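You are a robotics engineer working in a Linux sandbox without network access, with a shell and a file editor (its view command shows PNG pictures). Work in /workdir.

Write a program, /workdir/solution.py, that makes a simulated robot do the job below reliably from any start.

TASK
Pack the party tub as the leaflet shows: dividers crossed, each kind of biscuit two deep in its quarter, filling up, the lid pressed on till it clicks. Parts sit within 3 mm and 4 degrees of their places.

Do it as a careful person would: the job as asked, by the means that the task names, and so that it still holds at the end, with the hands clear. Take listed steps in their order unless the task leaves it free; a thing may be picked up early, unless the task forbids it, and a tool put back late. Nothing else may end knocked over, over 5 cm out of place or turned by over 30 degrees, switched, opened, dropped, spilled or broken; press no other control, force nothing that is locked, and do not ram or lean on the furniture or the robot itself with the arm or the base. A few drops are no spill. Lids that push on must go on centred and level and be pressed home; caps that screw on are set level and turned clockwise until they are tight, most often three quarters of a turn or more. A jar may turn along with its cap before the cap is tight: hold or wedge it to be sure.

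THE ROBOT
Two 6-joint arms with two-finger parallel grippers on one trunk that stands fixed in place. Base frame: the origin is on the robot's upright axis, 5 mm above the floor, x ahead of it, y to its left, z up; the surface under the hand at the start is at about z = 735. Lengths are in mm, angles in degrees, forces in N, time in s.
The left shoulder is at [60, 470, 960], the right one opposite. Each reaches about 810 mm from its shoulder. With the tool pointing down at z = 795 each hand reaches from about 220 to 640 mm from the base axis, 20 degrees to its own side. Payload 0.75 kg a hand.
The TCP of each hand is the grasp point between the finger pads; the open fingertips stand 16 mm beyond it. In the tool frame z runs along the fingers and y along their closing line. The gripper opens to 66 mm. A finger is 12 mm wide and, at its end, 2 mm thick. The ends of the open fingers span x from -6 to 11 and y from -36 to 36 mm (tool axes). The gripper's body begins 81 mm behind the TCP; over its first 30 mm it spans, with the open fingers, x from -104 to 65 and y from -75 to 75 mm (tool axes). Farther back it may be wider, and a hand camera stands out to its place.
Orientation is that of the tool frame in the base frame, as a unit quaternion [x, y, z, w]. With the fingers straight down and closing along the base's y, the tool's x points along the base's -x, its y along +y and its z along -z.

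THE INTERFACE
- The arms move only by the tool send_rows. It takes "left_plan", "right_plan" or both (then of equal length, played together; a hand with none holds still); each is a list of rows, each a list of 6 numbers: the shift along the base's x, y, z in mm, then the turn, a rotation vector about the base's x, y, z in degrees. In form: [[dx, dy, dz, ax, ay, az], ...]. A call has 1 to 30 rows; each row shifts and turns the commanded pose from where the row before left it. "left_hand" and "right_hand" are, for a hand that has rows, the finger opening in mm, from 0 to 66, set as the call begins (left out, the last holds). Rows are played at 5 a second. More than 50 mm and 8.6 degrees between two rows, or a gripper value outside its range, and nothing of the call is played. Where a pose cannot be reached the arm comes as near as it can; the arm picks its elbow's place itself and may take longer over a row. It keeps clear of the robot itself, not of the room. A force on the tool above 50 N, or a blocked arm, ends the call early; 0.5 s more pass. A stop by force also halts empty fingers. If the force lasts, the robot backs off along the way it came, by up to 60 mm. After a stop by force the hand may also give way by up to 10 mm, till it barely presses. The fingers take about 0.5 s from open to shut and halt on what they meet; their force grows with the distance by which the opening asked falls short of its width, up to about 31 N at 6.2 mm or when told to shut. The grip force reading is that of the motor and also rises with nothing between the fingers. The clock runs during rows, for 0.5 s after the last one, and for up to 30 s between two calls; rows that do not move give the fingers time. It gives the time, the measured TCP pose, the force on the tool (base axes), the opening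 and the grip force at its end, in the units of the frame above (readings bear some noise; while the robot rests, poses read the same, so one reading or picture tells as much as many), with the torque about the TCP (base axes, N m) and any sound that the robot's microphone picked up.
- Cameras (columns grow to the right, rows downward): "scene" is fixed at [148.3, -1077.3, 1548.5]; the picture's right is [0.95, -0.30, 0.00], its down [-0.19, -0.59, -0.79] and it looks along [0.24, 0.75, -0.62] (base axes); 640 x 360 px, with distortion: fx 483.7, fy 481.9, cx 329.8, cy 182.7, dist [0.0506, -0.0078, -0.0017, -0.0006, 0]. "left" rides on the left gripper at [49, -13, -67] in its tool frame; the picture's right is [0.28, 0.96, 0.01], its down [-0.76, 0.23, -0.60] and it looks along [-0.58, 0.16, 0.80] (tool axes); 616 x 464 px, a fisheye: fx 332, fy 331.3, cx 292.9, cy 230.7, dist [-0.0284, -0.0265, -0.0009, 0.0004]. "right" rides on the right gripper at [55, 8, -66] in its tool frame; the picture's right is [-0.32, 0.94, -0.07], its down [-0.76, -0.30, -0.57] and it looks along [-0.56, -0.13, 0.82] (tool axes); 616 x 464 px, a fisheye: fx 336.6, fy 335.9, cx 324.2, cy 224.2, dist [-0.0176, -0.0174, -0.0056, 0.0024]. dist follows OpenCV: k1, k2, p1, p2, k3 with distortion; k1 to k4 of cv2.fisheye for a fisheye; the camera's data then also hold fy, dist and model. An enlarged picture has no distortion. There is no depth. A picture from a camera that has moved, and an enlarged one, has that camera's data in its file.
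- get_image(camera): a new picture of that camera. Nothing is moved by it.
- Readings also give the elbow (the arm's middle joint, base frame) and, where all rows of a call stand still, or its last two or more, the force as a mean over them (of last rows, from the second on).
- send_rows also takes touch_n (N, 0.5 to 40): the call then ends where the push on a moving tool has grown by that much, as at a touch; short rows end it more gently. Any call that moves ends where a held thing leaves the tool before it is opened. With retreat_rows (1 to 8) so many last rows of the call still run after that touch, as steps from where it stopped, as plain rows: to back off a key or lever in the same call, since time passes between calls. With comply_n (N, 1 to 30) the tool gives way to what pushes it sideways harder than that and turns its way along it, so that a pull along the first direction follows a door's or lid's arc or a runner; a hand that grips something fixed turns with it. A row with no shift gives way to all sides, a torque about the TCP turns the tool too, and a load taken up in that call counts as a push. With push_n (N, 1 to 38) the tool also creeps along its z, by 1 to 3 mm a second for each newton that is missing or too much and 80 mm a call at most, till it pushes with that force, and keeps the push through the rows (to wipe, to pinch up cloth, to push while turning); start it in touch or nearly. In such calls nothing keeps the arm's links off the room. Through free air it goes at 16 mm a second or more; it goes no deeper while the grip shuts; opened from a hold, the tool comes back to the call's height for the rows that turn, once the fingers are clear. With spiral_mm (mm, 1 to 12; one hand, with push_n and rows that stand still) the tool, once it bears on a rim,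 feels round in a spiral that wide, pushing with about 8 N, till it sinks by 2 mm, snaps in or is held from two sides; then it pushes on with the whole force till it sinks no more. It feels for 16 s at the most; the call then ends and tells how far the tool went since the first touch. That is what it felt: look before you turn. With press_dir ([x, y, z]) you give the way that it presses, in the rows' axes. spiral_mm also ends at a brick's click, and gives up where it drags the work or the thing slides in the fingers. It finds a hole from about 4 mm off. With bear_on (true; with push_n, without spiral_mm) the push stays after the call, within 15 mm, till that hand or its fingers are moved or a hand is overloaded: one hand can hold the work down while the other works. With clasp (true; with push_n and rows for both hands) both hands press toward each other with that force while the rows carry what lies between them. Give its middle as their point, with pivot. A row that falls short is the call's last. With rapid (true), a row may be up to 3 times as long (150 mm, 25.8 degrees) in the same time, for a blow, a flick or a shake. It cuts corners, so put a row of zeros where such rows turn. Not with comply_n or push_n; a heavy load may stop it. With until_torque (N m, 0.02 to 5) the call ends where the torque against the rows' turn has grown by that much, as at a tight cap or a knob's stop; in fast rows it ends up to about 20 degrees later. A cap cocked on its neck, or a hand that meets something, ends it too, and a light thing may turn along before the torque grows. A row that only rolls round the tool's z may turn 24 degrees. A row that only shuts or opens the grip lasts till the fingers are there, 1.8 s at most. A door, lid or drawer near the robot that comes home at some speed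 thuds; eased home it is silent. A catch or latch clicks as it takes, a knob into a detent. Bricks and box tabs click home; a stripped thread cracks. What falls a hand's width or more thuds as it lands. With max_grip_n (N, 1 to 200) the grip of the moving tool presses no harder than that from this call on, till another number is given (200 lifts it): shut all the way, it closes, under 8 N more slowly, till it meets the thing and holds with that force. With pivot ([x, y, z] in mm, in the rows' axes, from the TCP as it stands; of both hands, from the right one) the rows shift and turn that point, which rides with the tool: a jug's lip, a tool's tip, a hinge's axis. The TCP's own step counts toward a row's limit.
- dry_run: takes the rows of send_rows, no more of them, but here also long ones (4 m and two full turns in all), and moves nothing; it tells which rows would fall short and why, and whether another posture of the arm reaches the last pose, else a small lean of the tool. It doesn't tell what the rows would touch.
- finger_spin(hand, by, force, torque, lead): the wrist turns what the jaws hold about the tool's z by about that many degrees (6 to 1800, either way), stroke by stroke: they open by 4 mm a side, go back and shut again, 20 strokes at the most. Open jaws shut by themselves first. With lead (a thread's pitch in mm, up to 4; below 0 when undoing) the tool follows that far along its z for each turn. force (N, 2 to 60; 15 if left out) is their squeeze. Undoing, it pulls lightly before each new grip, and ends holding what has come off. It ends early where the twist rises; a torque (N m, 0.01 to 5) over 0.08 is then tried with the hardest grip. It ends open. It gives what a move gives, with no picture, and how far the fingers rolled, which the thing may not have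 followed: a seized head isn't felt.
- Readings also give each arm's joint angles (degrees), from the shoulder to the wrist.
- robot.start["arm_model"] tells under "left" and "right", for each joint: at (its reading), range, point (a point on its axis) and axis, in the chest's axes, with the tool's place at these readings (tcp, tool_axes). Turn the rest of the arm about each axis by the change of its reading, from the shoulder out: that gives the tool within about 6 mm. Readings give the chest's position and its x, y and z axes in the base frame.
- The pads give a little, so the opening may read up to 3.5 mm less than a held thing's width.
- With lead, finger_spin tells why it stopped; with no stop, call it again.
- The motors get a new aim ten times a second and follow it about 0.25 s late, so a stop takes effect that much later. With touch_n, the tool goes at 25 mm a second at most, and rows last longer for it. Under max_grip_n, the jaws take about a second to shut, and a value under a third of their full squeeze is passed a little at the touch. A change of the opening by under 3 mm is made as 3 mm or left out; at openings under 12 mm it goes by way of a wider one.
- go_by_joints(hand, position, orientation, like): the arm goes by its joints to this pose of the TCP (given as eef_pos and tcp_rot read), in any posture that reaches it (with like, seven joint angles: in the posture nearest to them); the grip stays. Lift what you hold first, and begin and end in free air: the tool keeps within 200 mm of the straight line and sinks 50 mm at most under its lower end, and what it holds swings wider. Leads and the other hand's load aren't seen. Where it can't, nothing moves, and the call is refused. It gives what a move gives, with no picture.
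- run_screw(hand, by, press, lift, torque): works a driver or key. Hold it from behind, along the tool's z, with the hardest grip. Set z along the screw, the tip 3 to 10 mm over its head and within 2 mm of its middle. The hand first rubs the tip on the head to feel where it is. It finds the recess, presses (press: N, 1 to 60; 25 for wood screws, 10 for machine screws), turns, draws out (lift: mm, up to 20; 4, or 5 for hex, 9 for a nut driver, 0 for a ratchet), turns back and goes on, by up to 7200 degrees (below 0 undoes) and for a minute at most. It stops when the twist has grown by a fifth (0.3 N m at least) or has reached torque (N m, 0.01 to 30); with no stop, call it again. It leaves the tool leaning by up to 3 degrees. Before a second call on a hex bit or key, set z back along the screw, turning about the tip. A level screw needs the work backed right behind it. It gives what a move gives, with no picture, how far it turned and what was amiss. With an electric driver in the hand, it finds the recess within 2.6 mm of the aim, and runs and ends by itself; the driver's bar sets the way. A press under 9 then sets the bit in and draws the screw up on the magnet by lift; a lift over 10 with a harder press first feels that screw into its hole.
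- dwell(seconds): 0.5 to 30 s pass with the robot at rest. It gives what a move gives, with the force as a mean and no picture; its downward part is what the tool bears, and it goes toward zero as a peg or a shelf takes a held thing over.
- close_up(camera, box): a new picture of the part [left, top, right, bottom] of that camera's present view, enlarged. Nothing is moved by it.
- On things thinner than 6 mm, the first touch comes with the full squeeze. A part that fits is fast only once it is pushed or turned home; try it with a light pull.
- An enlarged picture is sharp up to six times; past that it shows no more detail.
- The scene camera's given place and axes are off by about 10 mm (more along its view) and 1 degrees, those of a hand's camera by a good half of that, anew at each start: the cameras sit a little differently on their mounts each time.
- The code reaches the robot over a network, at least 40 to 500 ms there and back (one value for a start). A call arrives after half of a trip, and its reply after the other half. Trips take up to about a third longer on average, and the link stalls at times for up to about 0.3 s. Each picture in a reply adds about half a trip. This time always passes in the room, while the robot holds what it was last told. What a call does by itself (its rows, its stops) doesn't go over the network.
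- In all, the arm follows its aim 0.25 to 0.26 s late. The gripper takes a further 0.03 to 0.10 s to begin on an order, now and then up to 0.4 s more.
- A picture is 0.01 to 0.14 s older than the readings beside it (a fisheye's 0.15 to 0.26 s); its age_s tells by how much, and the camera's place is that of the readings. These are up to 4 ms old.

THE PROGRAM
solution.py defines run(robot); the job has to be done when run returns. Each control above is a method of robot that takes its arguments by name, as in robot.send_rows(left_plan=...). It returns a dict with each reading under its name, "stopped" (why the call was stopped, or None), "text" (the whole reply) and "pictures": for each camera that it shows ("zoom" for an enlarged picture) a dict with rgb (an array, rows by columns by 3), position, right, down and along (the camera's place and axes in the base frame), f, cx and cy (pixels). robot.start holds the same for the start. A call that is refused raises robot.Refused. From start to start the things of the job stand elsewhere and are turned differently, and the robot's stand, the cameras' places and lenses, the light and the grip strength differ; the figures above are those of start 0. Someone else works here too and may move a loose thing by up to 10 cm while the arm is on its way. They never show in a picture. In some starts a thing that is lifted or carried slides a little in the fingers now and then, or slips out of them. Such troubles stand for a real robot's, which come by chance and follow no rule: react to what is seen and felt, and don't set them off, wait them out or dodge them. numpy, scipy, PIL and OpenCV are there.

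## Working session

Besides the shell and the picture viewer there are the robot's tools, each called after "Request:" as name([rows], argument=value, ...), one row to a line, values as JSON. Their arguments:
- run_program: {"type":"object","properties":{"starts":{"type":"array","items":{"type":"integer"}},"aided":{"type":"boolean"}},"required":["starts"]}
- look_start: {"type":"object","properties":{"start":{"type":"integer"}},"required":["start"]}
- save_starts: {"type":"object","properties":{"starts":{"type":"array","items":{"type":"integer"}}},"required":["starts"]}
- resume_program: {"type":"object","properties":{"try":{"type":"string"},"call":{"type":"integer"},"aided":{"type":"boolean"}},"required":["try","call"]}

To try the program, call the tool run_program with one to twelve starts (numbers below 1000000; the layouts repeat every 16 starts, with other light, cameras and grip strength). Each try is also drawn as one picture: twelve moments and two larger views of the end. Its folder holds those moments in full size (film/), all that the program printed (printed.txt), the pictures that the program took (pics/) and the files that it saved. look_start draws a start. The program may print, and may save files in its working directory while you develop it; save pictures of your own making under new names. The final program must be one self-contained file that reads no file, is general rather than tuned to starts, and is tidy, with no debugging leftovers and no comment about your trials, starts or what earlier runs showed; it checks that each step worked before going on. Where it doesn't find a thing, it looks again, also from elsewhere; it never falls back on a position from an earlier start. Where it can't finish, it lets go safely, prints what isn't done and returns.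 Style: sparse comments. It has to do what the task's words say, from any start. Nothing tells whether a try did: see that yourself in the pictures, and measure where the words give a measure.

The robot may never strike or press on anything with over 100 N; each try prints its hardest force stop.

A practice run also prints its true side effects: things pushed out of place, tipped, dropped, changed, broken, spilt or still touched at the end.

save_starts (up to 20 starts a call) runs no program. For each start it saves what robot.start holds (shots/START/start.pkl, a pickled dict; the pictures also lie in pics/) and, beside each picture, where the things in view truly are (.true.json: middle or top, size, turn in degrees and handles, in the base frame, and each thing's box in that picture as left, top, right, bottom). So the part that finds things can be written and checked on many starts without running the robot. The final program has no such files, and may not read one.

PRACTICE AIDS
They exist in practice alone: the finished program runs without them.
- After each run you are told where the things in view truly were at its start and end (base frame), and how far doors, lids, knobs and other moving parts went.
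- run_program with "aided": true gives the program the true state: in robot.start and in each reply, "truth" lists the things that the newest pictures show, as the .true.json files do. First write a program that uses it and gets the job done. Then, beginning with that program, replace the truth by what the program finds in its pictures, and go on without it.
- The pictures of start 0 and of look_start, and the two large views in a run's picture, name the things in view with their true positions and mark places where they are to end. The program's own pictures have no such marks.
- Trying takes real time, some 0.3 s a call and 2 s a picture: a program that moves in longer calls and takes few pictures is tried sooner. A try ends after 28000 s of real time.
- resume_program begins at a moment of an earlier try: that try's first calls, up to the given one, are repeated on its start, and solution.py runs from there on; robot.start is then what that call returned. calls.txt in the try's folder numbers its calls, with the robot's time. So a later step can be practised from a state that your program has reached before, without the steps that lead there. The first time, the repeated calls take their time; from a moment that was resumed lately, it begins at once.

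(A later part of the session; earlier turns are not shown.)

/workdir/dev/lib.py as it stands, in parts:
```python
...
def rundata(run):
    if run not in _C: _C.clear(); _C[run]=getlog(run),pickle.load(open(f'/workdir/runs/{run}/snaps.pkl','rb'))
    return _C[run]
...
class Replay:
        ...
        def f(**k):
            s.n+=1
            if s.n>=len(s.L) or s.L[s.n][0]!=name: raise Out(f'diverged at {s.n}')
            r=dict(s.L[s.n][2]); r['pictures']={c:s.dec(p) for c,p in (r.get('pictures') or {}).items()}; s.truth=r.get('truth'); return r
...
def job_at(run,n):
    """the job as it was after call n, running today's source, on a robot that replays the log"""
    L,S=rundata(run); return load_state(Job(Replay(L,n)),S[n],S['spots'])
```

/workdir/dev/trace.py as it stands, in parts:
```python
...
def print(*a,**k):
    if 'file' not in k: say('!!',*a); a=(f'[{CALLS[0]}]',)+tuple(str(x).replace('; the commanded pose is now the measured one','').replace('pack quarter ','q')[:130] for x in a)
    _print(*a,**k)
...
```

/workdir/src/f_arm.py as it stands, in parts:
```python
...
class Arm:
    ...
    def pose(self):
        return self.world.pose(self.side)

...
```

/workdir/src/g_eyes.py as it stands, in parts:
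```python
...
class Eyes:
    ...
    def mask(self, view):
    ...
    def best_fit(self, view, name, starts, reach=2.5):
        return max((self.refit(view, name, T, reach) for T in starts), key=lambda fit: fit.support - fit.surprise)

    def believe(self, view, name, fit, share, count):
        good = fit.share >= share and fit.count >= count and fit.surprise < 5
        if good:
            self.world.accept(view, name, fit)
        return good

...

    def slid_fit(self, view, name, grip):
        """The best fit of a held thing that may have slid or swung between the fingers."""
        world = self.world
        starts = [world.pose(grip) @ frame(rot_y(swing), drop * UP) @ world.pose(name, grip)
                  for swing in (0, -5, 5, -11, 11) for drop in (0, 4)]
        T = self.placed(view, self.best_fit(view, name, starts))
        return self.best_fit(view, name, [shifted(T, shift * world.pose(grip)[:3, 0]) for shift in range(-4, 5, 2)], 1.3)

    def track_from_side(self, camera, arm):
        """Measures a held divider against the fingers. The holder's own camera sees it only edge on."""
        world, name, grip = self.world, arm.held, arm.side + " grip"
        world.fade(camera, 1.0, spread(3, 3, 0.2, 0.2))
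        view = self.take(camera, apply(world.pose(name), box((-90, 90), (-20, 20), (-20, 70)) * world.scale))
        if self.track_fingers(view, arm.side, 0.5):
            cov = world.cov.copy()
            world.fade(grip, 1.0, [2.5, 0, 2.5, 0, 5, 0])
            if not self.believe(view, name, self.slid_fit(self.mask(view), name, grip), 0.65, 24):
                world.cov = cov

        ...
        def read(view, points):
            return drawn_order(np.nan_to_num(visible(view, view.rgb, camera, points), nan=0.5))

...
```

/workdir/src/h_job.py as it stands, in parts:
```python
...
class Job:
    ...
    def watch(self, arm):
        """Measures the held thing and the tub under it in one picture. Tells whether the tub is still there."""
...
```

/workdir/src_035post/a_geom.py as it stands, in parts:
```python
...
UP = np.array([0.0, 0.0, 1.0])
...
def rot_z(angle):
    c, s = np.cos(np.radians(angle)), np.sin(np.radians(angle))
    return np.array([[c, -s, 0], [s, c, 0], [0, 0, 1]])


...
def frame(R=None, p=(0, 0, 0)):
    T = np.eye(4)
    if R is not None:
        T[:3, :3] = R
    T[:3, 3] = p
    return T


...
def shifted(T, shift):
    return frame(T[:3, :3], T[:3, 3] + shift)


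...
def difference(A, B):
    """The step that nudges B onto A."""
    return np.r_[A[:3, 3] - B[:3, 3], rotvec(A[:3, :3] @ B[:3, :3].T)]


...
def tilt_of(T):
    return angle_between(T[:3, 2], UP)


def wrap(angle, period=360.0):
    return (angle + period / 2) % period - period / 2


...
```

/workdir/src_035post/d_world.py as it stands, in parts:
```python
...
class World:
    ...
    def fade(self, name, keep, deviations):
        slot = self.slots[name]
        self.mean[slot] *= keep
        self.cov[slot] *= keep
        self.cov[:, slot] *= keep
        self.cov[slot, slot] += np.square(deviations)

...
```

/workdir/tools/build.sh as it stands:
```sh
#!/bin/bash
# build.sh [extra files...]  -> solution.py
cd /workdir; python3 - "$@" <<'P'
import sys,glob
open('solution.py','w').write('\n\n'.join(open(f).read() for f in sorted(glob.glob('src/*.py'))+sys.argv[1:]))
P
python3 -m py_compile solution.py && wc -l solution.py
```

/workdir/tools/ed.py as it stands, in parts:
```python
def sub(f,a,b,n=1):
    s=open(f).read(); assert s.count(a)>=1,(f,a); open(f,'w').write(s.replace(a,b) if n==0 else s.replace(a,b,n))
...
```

View /workdir/view/a.png

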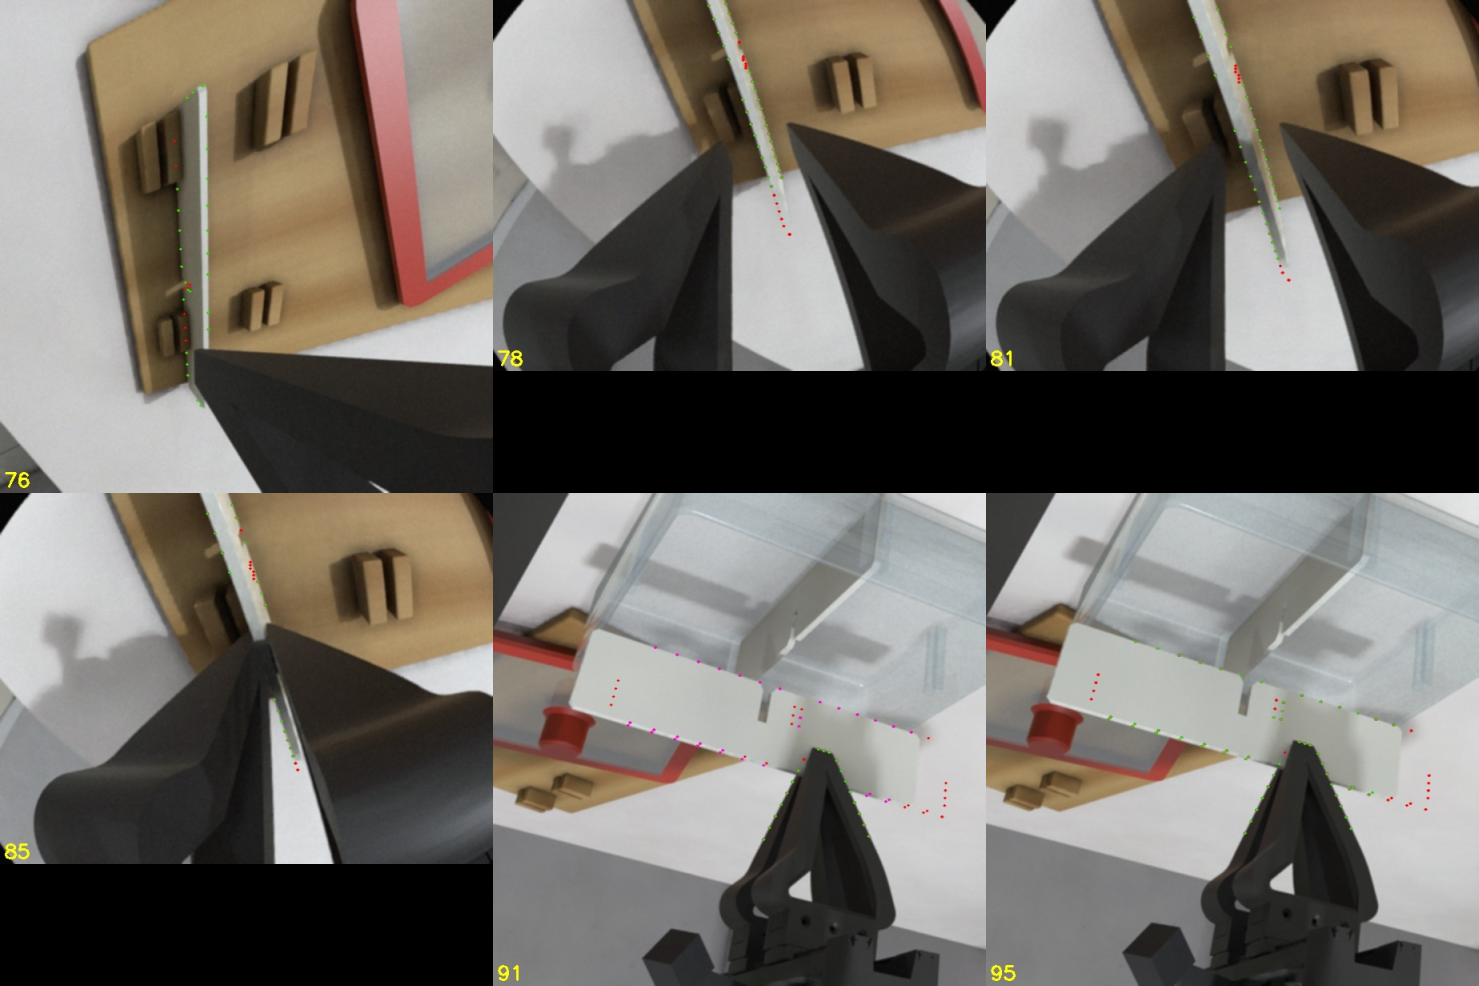

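```bash
cd /workdir && cat src/b_view.py src/c_shapes.py
```

```text
# ---------------------------------------------------------------- pictures

def given_pose(picture):
    u, _, vt = np.linalg.svd(np.c_[picture["right"], picture["down"], picture["along"]])
    return frame(u @ vt, picture["position"])


class View:
    """A picture, its lens, and colour channels in which a wanted edge is a step of about 1."""

    def __init__(self, picture, camera):
        self.camera = camera + " camera"
        self.focal = np.array([picture["f"], picture.get("fy", picture["f"])], float)
        self.centre = np.array([picture["cx"], picture["cy"]], float)
        self.fisheye = picture.get("model") == "fisheye"
        self.dist = picture.get("dist")

        rgb = cv2.GaussianBlur(np.asarray(picture["rgb"], np.float32), (0, 0), 0.7) + 4
        some = rgb[::4, ::4].reshape(-1, 3)
        paleness = some.min(1) * (some.max(1) < 245)
        some = some[paleness >= np.percentile(paleness, 72)]
        self.rgb = rgb / np.median(some, 0)
        self.size = np.array(rgb.shape[1::-1])
        self.hidden = np.zeros(rgb.shape[:2], np.float32)
        r, g, b = cv2.split(self.rgb)
        light = (r + g + b) / 3
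        self.channels = {
            "light": light / 0.4,
            "dark": -light / 0.4,
            "shine": np.log(light) / 0.2,
            "tint": np.clip(np.log((b + g) / (2 * r)), -0.12, 0.12) / 0.03,
            "red": (r + b - 2 * g) / (light + 0.03),
            "pale": -(r - b) / (r + b + 0.03) / 0.25,
            "colour": np.sqrt(((r - g) ** 2 + (g - b) ** 2 + (b - r) ** 2) / 2) / (light + 0.05) / 0.35,
        }
        self.channels["warm"] = -self.channels["tint"]
        murky = (light < 0.3) | (self.channels["colour"] > 0.6)
        self.murky = cv2.dilate(murky.astype(np.float32), np.ones((5, 5), np.uint8))

    def project(self, points):
        """Pixels of points in the camera's frame."""
        x, y, z = np.moveaxis(np.asarray(points, float), -1, 0)
        d = self.dist
        if self.fisheye:
            r = np.hypot(x, y) + 1e-9
            t = np.arctan2(r, z)
            t2 = np.minimum(t, 1.2) ** 2
            gain = t * (1 + t2 * (d[0] + t2 * (d[1] + t2 * (d[2] + t2 * d[3])))) / r
            x, y = x * gain, y * gain
        else:
            x, y = x / np.maximum(z, 1.0), y / np.maximum(z, 1.0)
            if d is not None:
                r2 = np.minimum(x * x + y * y, 2.0)
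                gain = 1 + r2 * (d[0] + r2 * (d[1] + r2 * d[4]))
                x, y = (x * gain + 2 * d[2] * x * y + d[3] * (r2 + 2 * x * x),
                        y * gain + d[2] * (r2 + 2 * y * y) + 2 * d[3] * x * y)
        return np.stack([x, y], -1) * self.focal + self.centre

    def cover(self, channel):
        return self.hidden + self.murky if channel == "tint" else self.hidden

    def patch(self, points, margin):
        """A mask of the convex outline of these camera-frame points."""
        mask = np.zeros_like(self.hidden)
        if points[:, 2].min() > 5:
            hull = cv2.convexHull(np.clip(self.project(points), -5000, 5000).astype(np.int32))
            cv2.fillConvexPoly(mask, hull, 1.0)
            cv2.polylines(mask, [hull], True, 1.0, 2 * margin)
        return mask


def sample(image, pixels):
    """Values of the image at these pixels, NaN outside it."""
    grid = np.clip(pixels, -9, 9999).reshape(len(pixels), -1, 2).astype(np.float32)
    values = cv2.remap(image, grid, None, cv2.INTER_LINEAR, borderMode=cv2.BORDER_CONSTANT,
                       borderValue=(np.nan,) * 3)
    return values.reshape(pixels.shape[:-1] + image.shape[2:])


# ---------------------------------------------------------------- fitting outlines
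# An outline is a list of (channel, pieces, roughness in mm). A piece of edge is three points:
# its middle, its end, and a point on the side where the channel is higher.

def line(start, end, side, count):
    start, end = np.asarray(start, float), np.asarray(end, float)
    middle = start + (np.arange(count)[:, None] + 0.5) / count * (end - start)
    return np.stack([middle, middle + (end - start) / (2 * count), middle + side], 1)


def ring(radius, z, count):
    angle = np.arange(count) * 2 * np.pi / count
    return np.c_[radius * np.cos(angle), radius * np.sin(angle), np.full(count, z)]


def silhouette(points, eye):
    """Index pairs of the edges that bound the convex hull of the points as seen from the eye."""
    rays = unit(points - eye)
    rays = rays @ upright_on(unit(rays.mean(0)))
    flat = rays[:, :2] / np.maximum(rays[:, 2:], 0.05)
    order = cv2.convexHull(flat.astype(np.float32), returnPoints=False).ravel()
    return list(zip(order, np.roll(order, -1)))


def edge_normals(pixels):
    normal = unit((pixels[:, 1] - pixels[:, 0])[:, ::-1] * [1, -1])
    return normal * np.where(((pixels[:, 2] - pixels[:, 0]) * normal).sum(1) < 0, -1, 1)[:, None]


def find_edges(view, channel, pieces, reach):
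    """Searches across each piece (camera frame) for its step: pixels, normals, seen and found flags."""
    pixels = view.project(pieces)
    along, normal = pixels[:, 1] - pixels[:, 0], edge_normals(pixels)
    offsets = np.arange(-np.ceil(reach) - 3, np.ceil(reach) + 3.1, 0.5)
    grid = (pixels[:, 0, None, None] + offsets[None, :, None, None] * normal[:, None, None]
            + np.linspace(-1, 1, 9)[None, None, :, None] * along[:, None, None])
    blocked = ndimage.maximum_filter1d(~(sample(view.cover(channel), grid).max(2) < 0.5), 7, axis=1)
    colours = np.nan_to_num(sample(view.rgb, grid).mean(2))
    slopes = 7 * ndimage.gaussian_filter1d(colours, 2.0, order=1, axis=1, mode="nearest")
    steps = norm(slopes) / 0.2
    if channel != "any":
        profile = np.nan_to_num(sample(view.channels[channel], grid).mean(2))
        # a divider has much the colour of the table, so any edge counts for something
        steps = np.maximum(7 * ndimage.gaussian_filter1d(profile, 2.4, order=1, axis=1, mode="nearest"),
                           0.6 * np.tanh(steps) * (channel in ("pale", "warm")))

    def peak(strength, weight):
        crest = (strength >= np.roll(strength, 1, 1)) & (strength >= np.roll(strength, -1, 1))
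        score = strength * weight * crest * ~blocked * (abs(offsets) <= reach + 0.5)
        best = np.clip(score.argmax(1), 5, len(offsets) - 6)
        low, top, high = (strength[rows, best + i] for i in (-1, 0, 1))
        fine = np.clip(0.25 * (low - high) / np.minimum(low - 2 * top + high, -1e-9), -0.5, 0.5)
        return best, offsets[best] + fine, top * (score[rows, best] > 0)

    rows = np.arange(len(pieces))
    best, offset, height = peak(steps, np.exp(-0.5 * (offsets / reach) ** 2))
    if channel != "tint":
        # colour ratios put a blurred edge too far into its darker side
        contrast = colours[rows, best + 5] - colours[rows, best - 5]
        _, exact, sharp = peak((slopes * contrast[:, None]).sum(2), abs(offsets - offset[:, None]) <= 2)
        offset = np.where(sharp > 0.01, exact, offset)
    seen = ~blocked[:, len(offsets) // 2]
    return pixels[:, 0] + offset[:, None] * normal, normal, seen, seen & (height > 0.25)


class Fit:
    """The pose, in the camera's frame, that lays a shape's outline on the picture's edges."""

    def __init__(self, view, shape, start, expected, spread, reach):
        stiffness = np.linalg.inv(spread)
        self.pose = start
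        while True:
            outline = shape(inverse(self.pose)[:3, 3])
            points = np.concatenate([pieces[:, 0] for _, pieces, _ in outline])
            roughness = np.concatenate([np.full(len(pieces), rough) for _, pieces, rough in outline])
            placed = apply(self.pose, points)
            moves = np.stack([view.project(placed + 0.1 * e) - view.project(placed) for e in np.eye(3)], 2) * 10
            inside = (abs(view.project(placed) / view.size - 0.5) < 0.5).all(1)
            per_mm = np.median(np.sqrt((moves[inside] ** 2).sum((1, 2)) / 2)) if inside.any() else 1.0
            search = np.clip(reach * per_mm, 2.0, 40.0)
            edges = [find_edges(view, c, apply(self.pose, p), search) for c, p, _ in outline]
            pixels, normals, seen, found = (np.concatenate(column) for column in zip(*edges))
            gradient = np.einsum("ni,nij->nj", normals, moves)
            noise = np.hypot(0.35, roughness * norm(gradient))
            jacobian = np.c_[gradient, np.radians(np.cross(placed - self.pose[:3, 3], gradient))]
            # neighbouring pieces share their errors
            weight = found / noise ** 2 * min(1.0, 24 / max(found.sum(), 1))
            for _ in range(5):
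                miss = ((view.project(apply(self.pose, points)) - pixels) * normals).sum(1) * found
                robust = weight / (1 + (miss / np.maximum(1.5 * noise, search / 4)) ** 2)
                self.information = jacobian.T @ (jacobian * robust[:, None])
                self.pull = jacobian.T @ (robust * miss)
                step = -np.linalg.solve(self.information + stiffness,
                                        self.pull + stiffness @ difference(self.pose, expected))
                self.pose = nudged(self.pose, step)
                self.pull += self.information @ step
            if reach < 0.8:
                break
            reach *= 0.65
        self.points, self.seen = points, seen
        self.matched = found & (abs(miss) < 2.5 * noise)
        self.count = int(self.matched.sum())
        self.support = float((found / (1 + (miss / (1.5 * noise)) ** 2)).sum())
        self.share = self.count / max(seen.sum(), 1)
        away = difference(self.pose, expected)
        self.surprise = float(np.sqrt(away @ stiffness @ away))
# ---------------------------------------------------------------- shapes
# Sizes are those of a tub 160 mm wide; the scale of the set at hand is estimated from the pictures.
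# Each shape has its origin in the middle of its foot and gives the outline seen from an eye.

TUB_HALF, TUB_MOUTH_HALF, TUB_FOOT_HALF, TUB_HEIGHT, TUB_FLOOR = 80.0, 77.6, 75.1, 46.8, 3.3
DIVIDER_HALF, DIVIDER_HEIGHT = 76.15, 34.0
LID_HALF, LID_PANE_HALF, LID_RIM, LID_SEAT = 80.9, 68.85, 9.8, 39.6
KNOB_TOP = 31.9
KNOB = np.r_[ring(16.2, 10.5, 16), ring(11.8, KNOB_TOP, 16)]
BISCUIT_RADIUS, BISCUIT_HEIGHT, FILLING_RADIUS = 20.65, 12.0, 8.95
BOARD_TOP, TRAY_FLOOR = 8.0, 3.6
BISCUIT_MIDDLE = BISCUIT_HEIGHT / 2 * UP
# the lowest corners of the gripper's body and camera, in the tool's frame
HAND_CORNERS = np.array([[x, side * y, z] for side in (-1, 1) for x, y, z in (
    (-106, 35, -79), (-70, 35, -79), (-35, 77, -79), (35, 77, -79), (72, 32, -56), (24, 55, -31), (-24, 55, -31))])
SIDES = [rot_z(90 * i) for i in range(4)]


def box(xs, ys, zs):
    """Points along the long (x) edges of a box."""
    return np.array(list(itertools.product(np.linspace(*xs, 5), ys, zs)), float)


def tub_shape(eye):
    pieces = []
    for R in SIDES:
        x, _, z = eye @ R
        band = abs(TUB_FOOT_HALF + (x - TUB_FOOT_HALF) * TUB_HEIGHT / z - TUB_HALF)
        if x < TUB_HALF or band > 5:
            down = [TUB_FOOT_HALF - TUB_HALF, 0, -TUB_HEIGHT]
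            pieces.append(line([TUB_HALF, -70, TUB_HEIGHT], [TUB_HALF, 70, TUB_HEIGHT], unit(np.array(down)), 10) @ R.T)
            if band > 5:
                pieces.append(line([TUB_FOOT_HALF, -66, 1.7], [TUB_FOOT_HALF, 66, 1.7], -unit(np.array(down)), 8) @ R.T)
        if x > TUB_HALF + 3:
            pieces.append(line([TUB_MOUTH_HALF, -68, TUB_HEIGHT], [TUB_MOUTH_HALF, 68, TUB_HEIGHT], [1, 0, 0], 14) @ R.T)
    return [("tint", np.concatenate(pieces), 0.3)]


def divider_shape(eye, slot, channel):
    """slot is 1 for the divider slotted from above, -1 for the other, 0 for the long edges alone."""
    h, end, face = DIVIDER_HEIGHT, DIVIDER_HALF, np.copysign(1.5, eye[1])
    slant = abs(eye[1]) / np.hypot(eye[1], eye[2])
    count, roughness = (7, 0.25) if eye[2] > 130 else (14, 0.15)
    edges, crease, ends, cut = [], [], [], []
    for s in (-1, 1):
        low = 0 if abs(eye[1]) > 1.5 else h
        edges.append(line([5 * s, -face, h], [(end - 4) * s, -face, h], [0, face, 0], count))
        edges.append(line([5 * s, face, low], [(end - 6) * s, face, low], [0, -face, 0], count))
        if channel != "pale" and slant > 0.11:
            crease.append(line([5 * s, face, h], [(end - 4) * s, face, h], [0, -face, 0], count))
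        if eye[0] * s < end:
            ends += 2 * [line([end * s, -1, h], [end * s, 1, h], [-s, 0, 0], 1)]
        if slant > 0.12:
            ends.append(line([end * s, face, h / 2], [end * s, face, h - 3], [-s, 0, 0], 2 + 2 * (slant > 0.45)))
        if slant > 0.06:
            cut.append(line([1.7 * s, face, 17 + slot], [1.7 * s, face, 17 + 13 * slot], [s, 0, 0], 3))
        if slot > 0 and eye[0] * s > -0.1 * eye[2]:
            x, z = (3.4, h) if eye[0] * s > 0.42 * (eye[2] - h) else (1.7, h - 4)
            cut += 2 * [line([x * s, -1.2, z], [x * s, 1.2, z], [s, 0, 0], 1)]
        elif slot > 0:
            cut.append(line([1.7 * s, -face, 24], [1.7 * s, -face, 30], [s, 0, 0], 2))
    marks = [("any", np.concatenate(pieces), rough) for pieces, rough in ((ends, 0.4), (cut, 0.12)) if pieces and slot]
    return [(name, np.concatenate(pieces), roughness) for name, pieces in ((channel, edges), ("any", crease)) if pieces] + marks


def round_outline(points, eye):
    """Pieces along the silhouette of a convex body."""
    middle = points.mean(0)
    return np.concatenate([line(points[i], points[j], 0.1 * (middle - (points[i] + points[j]) / 2), 1)
                           for i, j in silhouette(points, eye)])


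def lid_shape(eye):
    pieces = []
    for R in SIDES:
        x = (eye @ R)[0]
        if x < LID_HALF:
            pieces.append(line([LID_HALF, -72, 9.3], [LID_HALF, 72, 9.3], [-1, 0, 0], 10) @ R.T)
        pieces.append(line([LID_PANE_HALF, -64, 10.1], [LID_PANE_HALF, 64, 10.1], [1, 0, 0], 10) @ R.T)
    return [("red", np.concatenate(pieces), 0.2), ("red", round_outline(KNOB, eye), 0.35)]


def biscuit_shape(eye, stretch, channel):
    body = np.r_[ring(BISCUIT_RADIUS, 1.6, 24), ring(BISCUIT_RADIUS, 9.8, 24)]
    outline = [(channel, round_outline(body @ stretch, eye), 0.7)]
    if unit(eye)[2] > 0.45:
        outline.append(("any", round_outline(ring(FILLING_RADIUS, 10.5, 16) @ stretch, eye), 0.35))
    return outline


def finger_corners(opening, side, length=40.0):
    """The tapered end of a finger, in the tool's frame."""
    return np.array([[x + dx * h, side * (opening / 2 + y + (dy + twist * front) * h), 16 - h]
                     for h in (0, length)
                     for front, (x, dx) in enumerate(((-1.47, -0.36), (8.38, 0.2)))
                     for y, dy, twist in ((-0.05, 0.101, 0.01), (1.95, 0.425, 0.016))])


def knuckle_corners(opening, side):
    return np.array([[x, side * (opening / 2 + y), z]
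                     for half, inner, outer, z in ((16, 4, 18, -22), (20, 4, 32, -29), (24, 6, 34, -44))
                     for x in (-half, half) for y in (inner, outer)])


def finger_points(opening):
    """Points along the edges of both fingers and across their tips."""
    tips, roots = np.moveaxis([finger_corners(opening, side, 54).reshape(2, 4, 3) for side in (-1, 1)], 1, 0)
    return np.r_[np.linspace(tips, roots, 37).reshape(-1, 3), np.linspace(tips[:, :2], tips[:, 2:], 5).reshape(-1, 3)]


def finger_shape(eye, opening):
    """Seen from the side, the two fingers merge into one wedge."""
    pieces, fingers, apart = [], [finger_corners(opening, side) for side in (-1, 1)], abs(eye[1]) < 40
    for corners in fingers if apart else [np.concatenate(fingers)]:
        for i, j in silhouette(corners, eye):
            a, b = corners[i], corners[j]
            if max(a[2], b[2]) > 0 and norm(b - a) > 4:
                pieces.append(line(a + unit(b - a), b - unit(b - a), 0.2 * (corners.mean(0) - (a + b) / 2),
                                   8 if norm(b - a) > 20 else 3))
    return [("dark", np.concatenate(pieces), 0.03 if apart else 0.5)]
```

```bash
cd /workdir && cat src/d_world.py; cat dev/s5.py
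```

```text
# ---------------------------------------------------------------- kinematics

SHOULDERS = {"left": np.array([60.0, 470.0, 960.0]), "right": np.array([60.0, -470.0, 960.0])}
JOINT_SIGNS = {"left": np.array([-1, 1, 1, -1, 1, -1]), "right": np.ones(6)}
UPPER_ARM, FOREARM, HAND = np.array([59.55, 0.0, 300.0]), 300.0, 199.8


def forward(side, q):
    R = rot_z(q[0]) @ rot_y(q[1])
    p = SHOULDERS[side] + R @ UPPER_ARM
    R = R @ rot_y(q[2])
    p = p + R[:, 2] * FOREARM
    R = R @ rot_z(q[3]) @ rot_y(q[4]) @ rot_z(q[5])
    return frame(R, p + R[:, 2] * HAND)


def wrist_of(side, T):
    return T[:3, 3] - HAND * T[:3, 2] - SHOULDERS[side]


def backward(side, T):
    """Joint angles, elbow up, for a tool pose."""
    wrist, upper = wrist_of(side, T), norm(UPPER_ARM)
    crank = np.arctan2(UPPER_ARM[0], UPPER_ARM[2])
    bend = np.arccos(np.clip((wrist @ wrist - upper ** 2 - FOREARM ** 2) / (2 * upper * FOREARM), -1, 1))
    lean = np.arctan2(norm(wrist[:2]), wrist[2]) - np.arctan2(FOREARM * np.sin(bend), upper + FOREARM * np.cos(bend))
    arm = np.degrees([np.arctan2(wrist[1], wrist[0]), lean - crank, bend + crank])
    M = (rot_z(arm[0]) @ rot_y(arm[1] + arm[2])).T @ T[:3, :3]
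    hand = [np.arctan2(M[1, 2], M[0, 2]), np.arccos(np.clip(M[2, 2], -1, 1)), np.arctan2(M[2, 1], -M[2, 0])]
    return np.r_[arm, np.degrees(hand)]


def read_joints(reply, side):
    """The joint readings, refined by the finer reading of the tool's pose."""
    q = np.delete(np.array(reply[side + "_joint angles"], float), 2) * JOINT_SIGNS[side]
    pose = forward(side, q)
    read = frame(Rotation.from_quat(reply[side + "_tcp_rot"]).as_matrix(), reply[side + "_eef_pos"])
    weight = np.repeat([0.5, 0.85], 3)
    jacobian = np.array([difference(forward(side, q + 0.01 * e), pose) * weight / 0.01 for e in np.eye(6)])
    return q + np.linalg.solve(jacobian @ jacobian.T + np.eye(6), jacobian @ (difference(read, pose) * weight))


# ---------------------------------------------------------------- where things are

def spread(across, up, tilt, turn):
    return np.array([across, across, up, tilt, tilt, turn], float)


ARM_WANDER = spread(1.1, 1.0, 0.3, 0.2)


class World:
    """A Kalman filter over the errors of the arms and cameras, the parts' scale and the things' poses."""

    def __init__(self, start):
        self.mean, self.cov, self.slots, self.links = np.zeros(0), np.zeros((0, 0)), {}, {}
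        self.joints = {side: read_joints(start, side) for side in SHOULDERS}
        self.declare("scale", [0.05])
        self.link("table", None, frame(p=(0, 0, 738)), spread(0, 10, 0.1, 0))
        self.link("scene camera", None, given_pose(start["pictures"]["scene"]), spread(12, 12, 1, 1))
        for side in SHOULDERS:
            self.declare(side + " joints", [1.2, 1.5, 1.5, 2.5, 2.5, 2.5, 4, 4, 4])
            self.declare(side, ARM_WANDER)
            mount = inverse(forward(side, self.joints[side])) @ given_pose(start["pictures"][side])
            self.link(side + " camera", side, mount, spread(6, 6, 0.45, 0.45))

    def __getitem__(self, name):
        return self.mean[self.slots[name]]

    def declare(self, name, deviations):
        """Starts a block of the state afresh, at zero."""
        if name not in self.slots:
            self.slots[name] = np.arange(len(deviations)) + len(self.mean)
            self.mean = np.pad(self.mean, (0, len(deviations)))
            self.cov = np.pad(self.cov, (0, len(deviations)))
        self.fade(name, 0.0, deviations)

    def fade(self, name, keep, deviations):
        slot = self.slots[name]
        self.mean[slot] *= keep
        self.cov[slot] *= keep
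        self.cov[:, slot] *= keep
        self.cov[slot, slot] += np.square(deviations)

    def link(self, name, parent, anchor, deviations):
        self.links[name] = parent, anchor
        self.declare(name, deviations)

    def moved(self, side, joints):
        keep = np.exp(-norm(joints - self.joints[side]) / 60)
        self.fade(side, keep, ARM_WANDER * np.sqrt(1 - keep ** 2))
        self.joints[side] = joints

    @property
    def scale(self):
        return 1 + self["scale"][0]

    def pose(self, name, seen_from=None):
        if seen_from is not None:
            return inverse(self.pose(seen_from)) @ self.pose(name)
        if name is None:
            return np.eye(4)
        if name in SHOULDERS:
            error = self[name + " joints"]
            return nudged(shifted(forward(name, self.joints[name] + error[:6]), error[6:]), self[name])
        parent, anchor = self.links[name]
        return self.pose(parent) @ nudged(anchor, self[name])

    def joints_for(self, side, T):
        """The readings at which the tool truly has this pose."""
        error = self[side + " joints"]
        return backward(side, shifted(nudged(T, -self[side]), -error[6:])) - error[:6]

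    def chain(self, name):
        if name in SHOULDERS:
            return [name, name + " joints"]
        return [] if name is None else [name] + self.chain(self.links[name][0])

    def expect(self, name, seen_from):
        """A relative pose, shrunk to the shapes' size, and its derivative by the state."""
        def relative():
            T = self.pose(name, seen_from)
            return T if name in SHOULDERS else frame(T[:3, :3], T[:3, 3] / self.scale)

        pose, jacobian = relative(), np.zeros((6, len(self.mean)))
        for block in {"scale"} | (set(self.chain(name)) ^ set(self.chain(seen_from))):
            for i in self.slots[block]:
                self.mean[i] += 1e-4
                jacobian[:, i] = difference(relative(), pose) / 1e-4
                self.mean[i] -= 1e-4
        return pose, jacobian

    def doubt(self, name, seen_from):
        """Standard deviations of a relative pose."""
        _, jacobian = self.expect(name, seen_from)
        return np.sqrt(np.diag(jacobian @ self.cov @ jacobian.T))

    def fit(self, view, name, shape, start=None, reach=None):
        expected, jacobian = self.expect(name, view.camera)
        cov = jacobian @ self.cov @ jacobian.T + np.diag(np.square(spread(0.1, 0.1, 0.03, 0.03)))
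        if reach is None:
            reach = np.clip(2.5 * np.sqrt(cov[0, 0] + cov[1, 1]), 2.0, 12.0)
        return Fit(view, shape, expected if start is None else start, expected, cov, reach)

    def accept(self, view, name, fit):
        expected, jacobian = self.expect(name, view.camera)
        cross = self.cov @ jacobian.T
        gain = cross @ np.linalg.inv(np.eye(6) + fit.information @ jacobian @ cross)
        self.mean -= gain @ (fit.information @ difference(expected, fit.pose) + fit.pull)
        self.cov -= gain @ fit.information @ cross.T
        self.cov = (self.cov + self.cov.T) / 2
exec(open('dev/lib.py').read())
import re,time
np.set_printoptions(precision=1)
ims=[]
for st in sys.argv[1:]:
    run=f'039_start{st}'; L,S=rundata(run)
    for n in [int(m) for m in re.findall(r'\[(\d+)\] SCENE',open(f'runs/{run}/trace.txt').read())]:
        out=[]
        for P in (np.eye(4),frame(p=(4,0,-3.3)),frame(rot_y(5),(0,0,-3)),frame(rot_y(-7),(-3,0,2))):
            j=job_at(run,n-1); w=j.world; name=j.right.held; k=w.scale; C=frame(p=17*k*UP)
            base=w.pose(name,'right')@C; par,a=w.links['right grip']; w.links['right grip']=par,a@P
            F=[]; b0=j.eyes.believe
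            j.eyes.believe=lambda v,nm,f,*a:(F.append((v,f)),b0(v,nm,f,*a))[1]
            t=time.time(); ok=j.eyes.track_from_side('left',j.right) or True; t=time.time()-t
            d=difference(w.pose(name,'right')@C,base)[[0,2,4]]
            if not out:
                d0=d; out+=[name[:2],*[f'{f.count}/{f.seen.sum()} s{f.surprise:.1f}' for _,f in F],d]
                j.watch_from_side=lambda a:0; j.watch(j.right); T=L[n+1][2]['truth']; tub=[t for t in T if t['name']=='party tub'][0]; dv=max([t for t in T if t['name']=='tub divider'],key=lambda t:t['centre'][2]); yaw=wrap(tub['yaw'],90)
                tr=(np.array(dv['centre'])-[*tub['centre'][:2],tub['foot_top_z'][0]])@rot_z(yaw); E=w.pose(name,'tub')@C
                out+=['err',(E[:3,3]-tr)@w.pose('right','tub')[:3,:3],f'tilt {tilt_of(E):.1f}/{min(dv["tilt"],180-dv["tilt"])}']
            else: out.append('.' if ok and abs(d-d0).max()<.5 else f'{ok} {d-d0}')
        print(st,n,*out)
print(t)
```

```bash
cd /workdir && cat tools/ed.py && cat dev/revive.py && python3 - <<'E'
import sys; sys.path.insert(0,'tools')
from ed import *
sub('src/c_shapes.py',"        if slant > 0.06:\n            cut.append","        if slant > 0.2:\n            cut.append")
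sub('src/g_eyes.py','''    def slid_fit(self, view, name, grip):''','''    def slid_fit(self, view, name, grip, farthest=4):''')
sub('src/g_eyes.py','''        return self.best_fit(view, name, [shifted(T, shift * world.pose(grip)[:3, 0]) for shift in range(-4, 5, 2)], 1.3)''',
'''        shifts = np.arange(-farthest, farthest + 1, 2)[:, None] * world.pose(grip)[:3, 0]
        return self.best_fit(view, name, [shifted(T, shift) for shift in shifts], 1.3)''')
sub('src/g_eyes.py','''            world.fade(grip, 1.0, [2.5, 0, 2.5, 0, 5, 0])
            if not self.believe(view, name, self.slid_fit(self.mask(view), name, grip), 0.65, 24):''',
'''            world.fade(grip, 1.0, [6, 0, 2.5, 0, 5, 0])
            if not self.believe(view, name, self.slid_fit(self.mask(view), name, grip, 18), 0.65, 24):''')
E
cat > dev/s6.py <<'E'
exec(open('dev/lib.py').read())
import re,time
np.set_printoptions(precision=1)
for run in sys.argv[1:]:
    L,S=rundata(run)
    for n in [int(m) for m in re.findall(r'\[(\d+)\]    side',open(f'runs/{run}/trace.txt').read())]:
        j=job_at(run,n-1); w=j.world; name=j.right.held; k=w.scale; C=frame(p=17*k*UP)
        base=w.pose(name,'right')@C
        F=[]; b0=j.eyes.believe
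        j.eyes.believe=lambda v,nm,f,*a:(F.append((v,f)),b0(v,nm,f,*a))[1]
        t=time.time(); j.eyes.track_from_side('left',j.right); t=time.time()-t
        d=difference(w.pose(name,'right')@C,base)[[0,2,4]]
        out=[name[:2],*[f'{f.count}/{f.seen.sum()} s{f.surprise:.1f}' for _,f in F],d]
        j.watch_from_side=lambda a:0; j.watch(j.right); T=L[n+1][2]['truth']; tub=[t for t in T if t['name']=='party tub'][0]; dv=max([t for t in T if t['name']=='tub divider'],key=lambda t:t['centre'][2]); yaw=wrap(tub['yaw'],90)
        tr=(np.array(dv['centre'])-[*tub['centre'][:2],tub['foot_top_z'][0]])@rot_z(yaw); E=w.pose(name,'tub')@C
        out+=['err',(E[:3,3]-tr)@w.pose('right','tub')[:3,:3],f'tilt {tilt_of(E):.1f}/{min(dv["tilt"],180-dv["tilt"])}']
        print(run[-2:],n,*out)
print(t)
E
export OMP_NUM_THREADS=1 OPENBLAS_NUM_THREADS=1; (python3 dev/s6.py 040_start33 040_start69 > /tmp/a.txt 2>&1 & python3 dev/s6.py 040_start72 040_start79 040_start98 > /tmp/b.txt 2>&1; wait); cat /tmp/a.txt /tmp/b.txt
```

```text
def sub(f,a,b,n=1):
    s=open(f).read(); assert s.count(a)>=1,(f,a); open(f,'w').write(s.replace(a,b) if n==0 else s.replace(a,b,n))
def between(f,a,b,new):
    s=open(f).read(); i=s.index(a); j=s.index(b,i+1) if b else len(s); open(f,'w').write(s[:i]+new+s[j:])
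def load_state(j,S,spots):
    import pickle,zlib
    S=pickle.loads(zlib.decompress(S)); j.world.__dict__.update(S['world']); j.__dict__.update(S['job']); j.spots=spots; j.last_used=j.arms[S['last']]
    for k,a in S['arms'].items(): j.arms[k].__dict__.update(a)
    e=j.eyes; e.loose=set(S['loose']); e.serial=itertools.count(50)
    for n,t in S['things'].items(): e.things[n]=globals()[t] if isinstance(t,str) else divider(t['slot'],t['channel']) if 'slot' in t else biscuit(n.split()[0],t['channel'],squash=np.diag([GIRTHS.get(n.split()[0],1)]*2+[1])-t['stretch'] if 'stretch' in t else 0)
    return j
33 47 lo 17/19 s1.0 44/46 s2.0 [ 5.0  0.5 -3.4] err [-0.8 -0.7  0.8] tilt 3.8/3
33 51 lo 17/19 s0.3 43/43 s0.3 [ 0.5  0.1  0.1] err [-0.2 -1.0  0.7] tilt 0.3/0
33 57 lo 17/19 s0.2 45/52 s0.4 [ 0.2 -0.0  0.0] err [-0.7 -0.7  0.5] tilt 0.2/0
33 61 lo 17/19 s0.3 35/35 s0.3 [ 0.1  0.3 -0.1] err [-0.8 -1.1  0.7] tilt 0.1/1
33 91 up 21/22 s0.8 46/50 s2.2 [ 11.0   0.5   0.2] err [-0.8  0.3  0.8] tilt 0.5/1
33 95 up 18/19 s0.4 46/50 s2.4 [ 13.3   0.9   0.3] err [-0.3 -0.0  0.5] tilt 0.0/0
33 99 up 21/22 s0.4 46/50 s2.7 [ 16.3   0.3   0.3] err [-0.4 -0.3  1.5] tilt 0.1/0
33 104 up 19/19 s0.6 48/54 s2.4 [14.5 -0.6  1.6] err [-0.8  0.2  1.3] tilt 1.3/2
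33 108 up 19/22 s0.4 46/50 s2.5 [14.7 -0.9  2.6] err [-0.6  0.7  1.1] tilt 2.5/3
33 121 up 16/19 s0.8 15/51 s3.2 [-0.0  0.0 -0.0] err [-15.2  -0.4   4.9] tilt 20.0/20
33 127 up 17/19 s0.9 44/50 s3.1 [14.4 -4.0  0.8] err [-1.1 -0.6  1.0] tilt 0.8/1
33 131 up 17/19 s0.5 46/50 s3.5 [16.3 -5.4  1.6] err [-0.4 -1.0  1.3] tilt 1.3/2
33 136 up 19/19 s0.6 46/52 s3.8 [16.9 -6.5  2.5] err [ 0.7 -1.1  0.7] tilt 2.5/3
33 141 up 19/22 s0.4 44/50 s3.7 [16.7 -6.8  3.4] err [ 0.4 -0.5  0.2] tilt 3.4/3
33 194 up 17/19 s0.4 46/50 s1.2 [-0.8  0.2 -0.2] err [-2.2 -0.5  0.8] tilt 0.7/0
33 199 up 19/19 s0.4 42/52 s0.5 [ 0.2 -0.2  0.0] err [-1.2 -0.9  1.0] tilt 0.2/0
33 203 up 17/19 s0.3 45/50 s0.4 [-0.4  0.0  0.2] err [-1.4 -0.4  0.6] tilt 0.4/0
69 46 lo 18/22 s0.8 47/50 s1.3 [ 0.5  1.9 -5.6] err [ 0.6 -0.1  0.6] tilt 5.4/6
69 50 lo 19/22 s0.5 43/51 s0.3 [ 0.2  0.2 -0.5] err [-0.1  0.3  0.8] tilt 0.1/0
69 56 lo 20/22 s0.8 50/54 s0.5 [-0.2  0.2 -0.7] err [ 0.1 -0.4  0.8] tilt 0.5/0
69 60 lo 19/22 s0.5 43/51 s0.5 [ 0.5  0.5 -0.5] err [ 0.2 -0.7  1.2] tilt 0.3/1
69 90 up 19/19 s0.9 47/52 s0.9 [-1.7  0.9 -0.1] err [ 0.2 -0.8  1.6] tilt 0.5/0
69 95 up 19/22 s0.9 45/50 s0.5 [-0.2  0.4 -0.6] err [ 0.4 -1.3  1.2] tilt 0.4/0
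69 99 up 17/19 s0.4 48/52 s0.2 [-0.2  0.1 -0.0] err [ 0.8 -1.0  1.5] tilt 0.3/0
0.7099936008453369
72 46 lo 18/22 s1.0 49/50 s2.2 [ 6.0 -2.9 -0.6] err [ 1.5  0.6  0.3] tilt 0.9/1
72 50 lo 16/22 s0.4 48/50 s0.6 [ 0.8  0.0 -0.4] err [ 0.2  0.2  1.4] tilt 0.3/0
72 58 lo 11/19 s0.3 46/52 s0.4 [ 0.2  0.2 -0.2] err [-0.2  0.3  0.8] tilt 0.3/0
72 62 lo 17/22 s0.3 43/45 s0.4 [ 1.5 -0.2 -0.1] err [-0.2 -0.2  0.6] tilt 0.2/0
72 91 up 18/19 s1.2 45/52 s1.1 [ 1.0 -0.6 -0.5] err [ 0.0  0.2  1.5] tilt 0.8/1
72 96 up 19/19 s0.6 45/50 s0.8 [-0.4 -0.2 -0.0] err [-0.3 -0.3  0.8] tilt 0.4/0
72 100 up 22/22 s0.3 49/52 s0.6 [ 0.3  0.0  0.1] err [-0.1  0.2  1.3] tilt 0.3/0
79 53 lo 18/22 s0.7 46/52 s0.7 [ 0.6 -0.2 -0.1] err [-0.0 -0.2  0.0] tilt 0.3/0
79 58 lo 20/22 s0.8 51/56 s0.9 [ 0.1  0.3 -0.5] err [ 0.1 -0.6 -0.1] tilt 0.7/0
79 62 lo 17/22 s0.3 47/52 s0.7 [ 0.8 -0.0 -0.0] err [-0.0 -0.3  0.3] tilt 0.2/0
79 90 up 19/22 s0.7 46/50 s1.1 [ 0.1 -0.1 -0.5] err [-0.7 -0.4  0.4] tilt 0.7/0
79 96 up 22/22 s0.6 52/52 s0.6 [-0.1  0.2 -0.2] err [-0.5 -0.4 -0.2] tilt 0.3/0
79 101 up 18/22 s0.5 48/50 s0.5 [-0.2  0.1  0.1] err [-0.2  0.0  0.4] tilt 0.3/1
98 49 lo 18/19 s0.7 26/27 s1.4 [-4.4  0.2 -1.1] err [-4.6  0.8 -0.6] tilt 0.9/0
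98 53 lo 19/22 s0.6 21/21 s0.3 [-0.1  0.1 -0.1] err [-3.8  0.3  0.7] tilt 0.4/0
98 58 lo 15/19 s0.9 28/38 s1.2 [ 1.5  0.9  0.7] err [-0.1  0.8  1.6] tilt 0.8/1
98 62 lo 18/19 s0.8 16/16 s0.5 [-0.0  0.0 -0.1] err [-0.8  0.1  1.0] tilt 0.1/0
98 92 up 18/19 s1.0 47/50 s0.9 [-0.2 -0.4 -0.7] err [ 0.3  0.2 -0.4] tilt 1.0/0
98 97 up 19/19 s0.7 48/52 s0.6 [-0.2  0.0 -0.1] err [ 0.1  0.0 -0.6] tilt 0.1/1
98 101 up 21/22 s0.5 46/50 s0.4 [-0.1  0.1  0.2] err [ 0.1  0.3 -1.4] tilt 0.1/0
0.8001453876495361
```

```bash
cd /workdir
tools/build.sh dev/trace.py
```

```text
2430 solution.py
```

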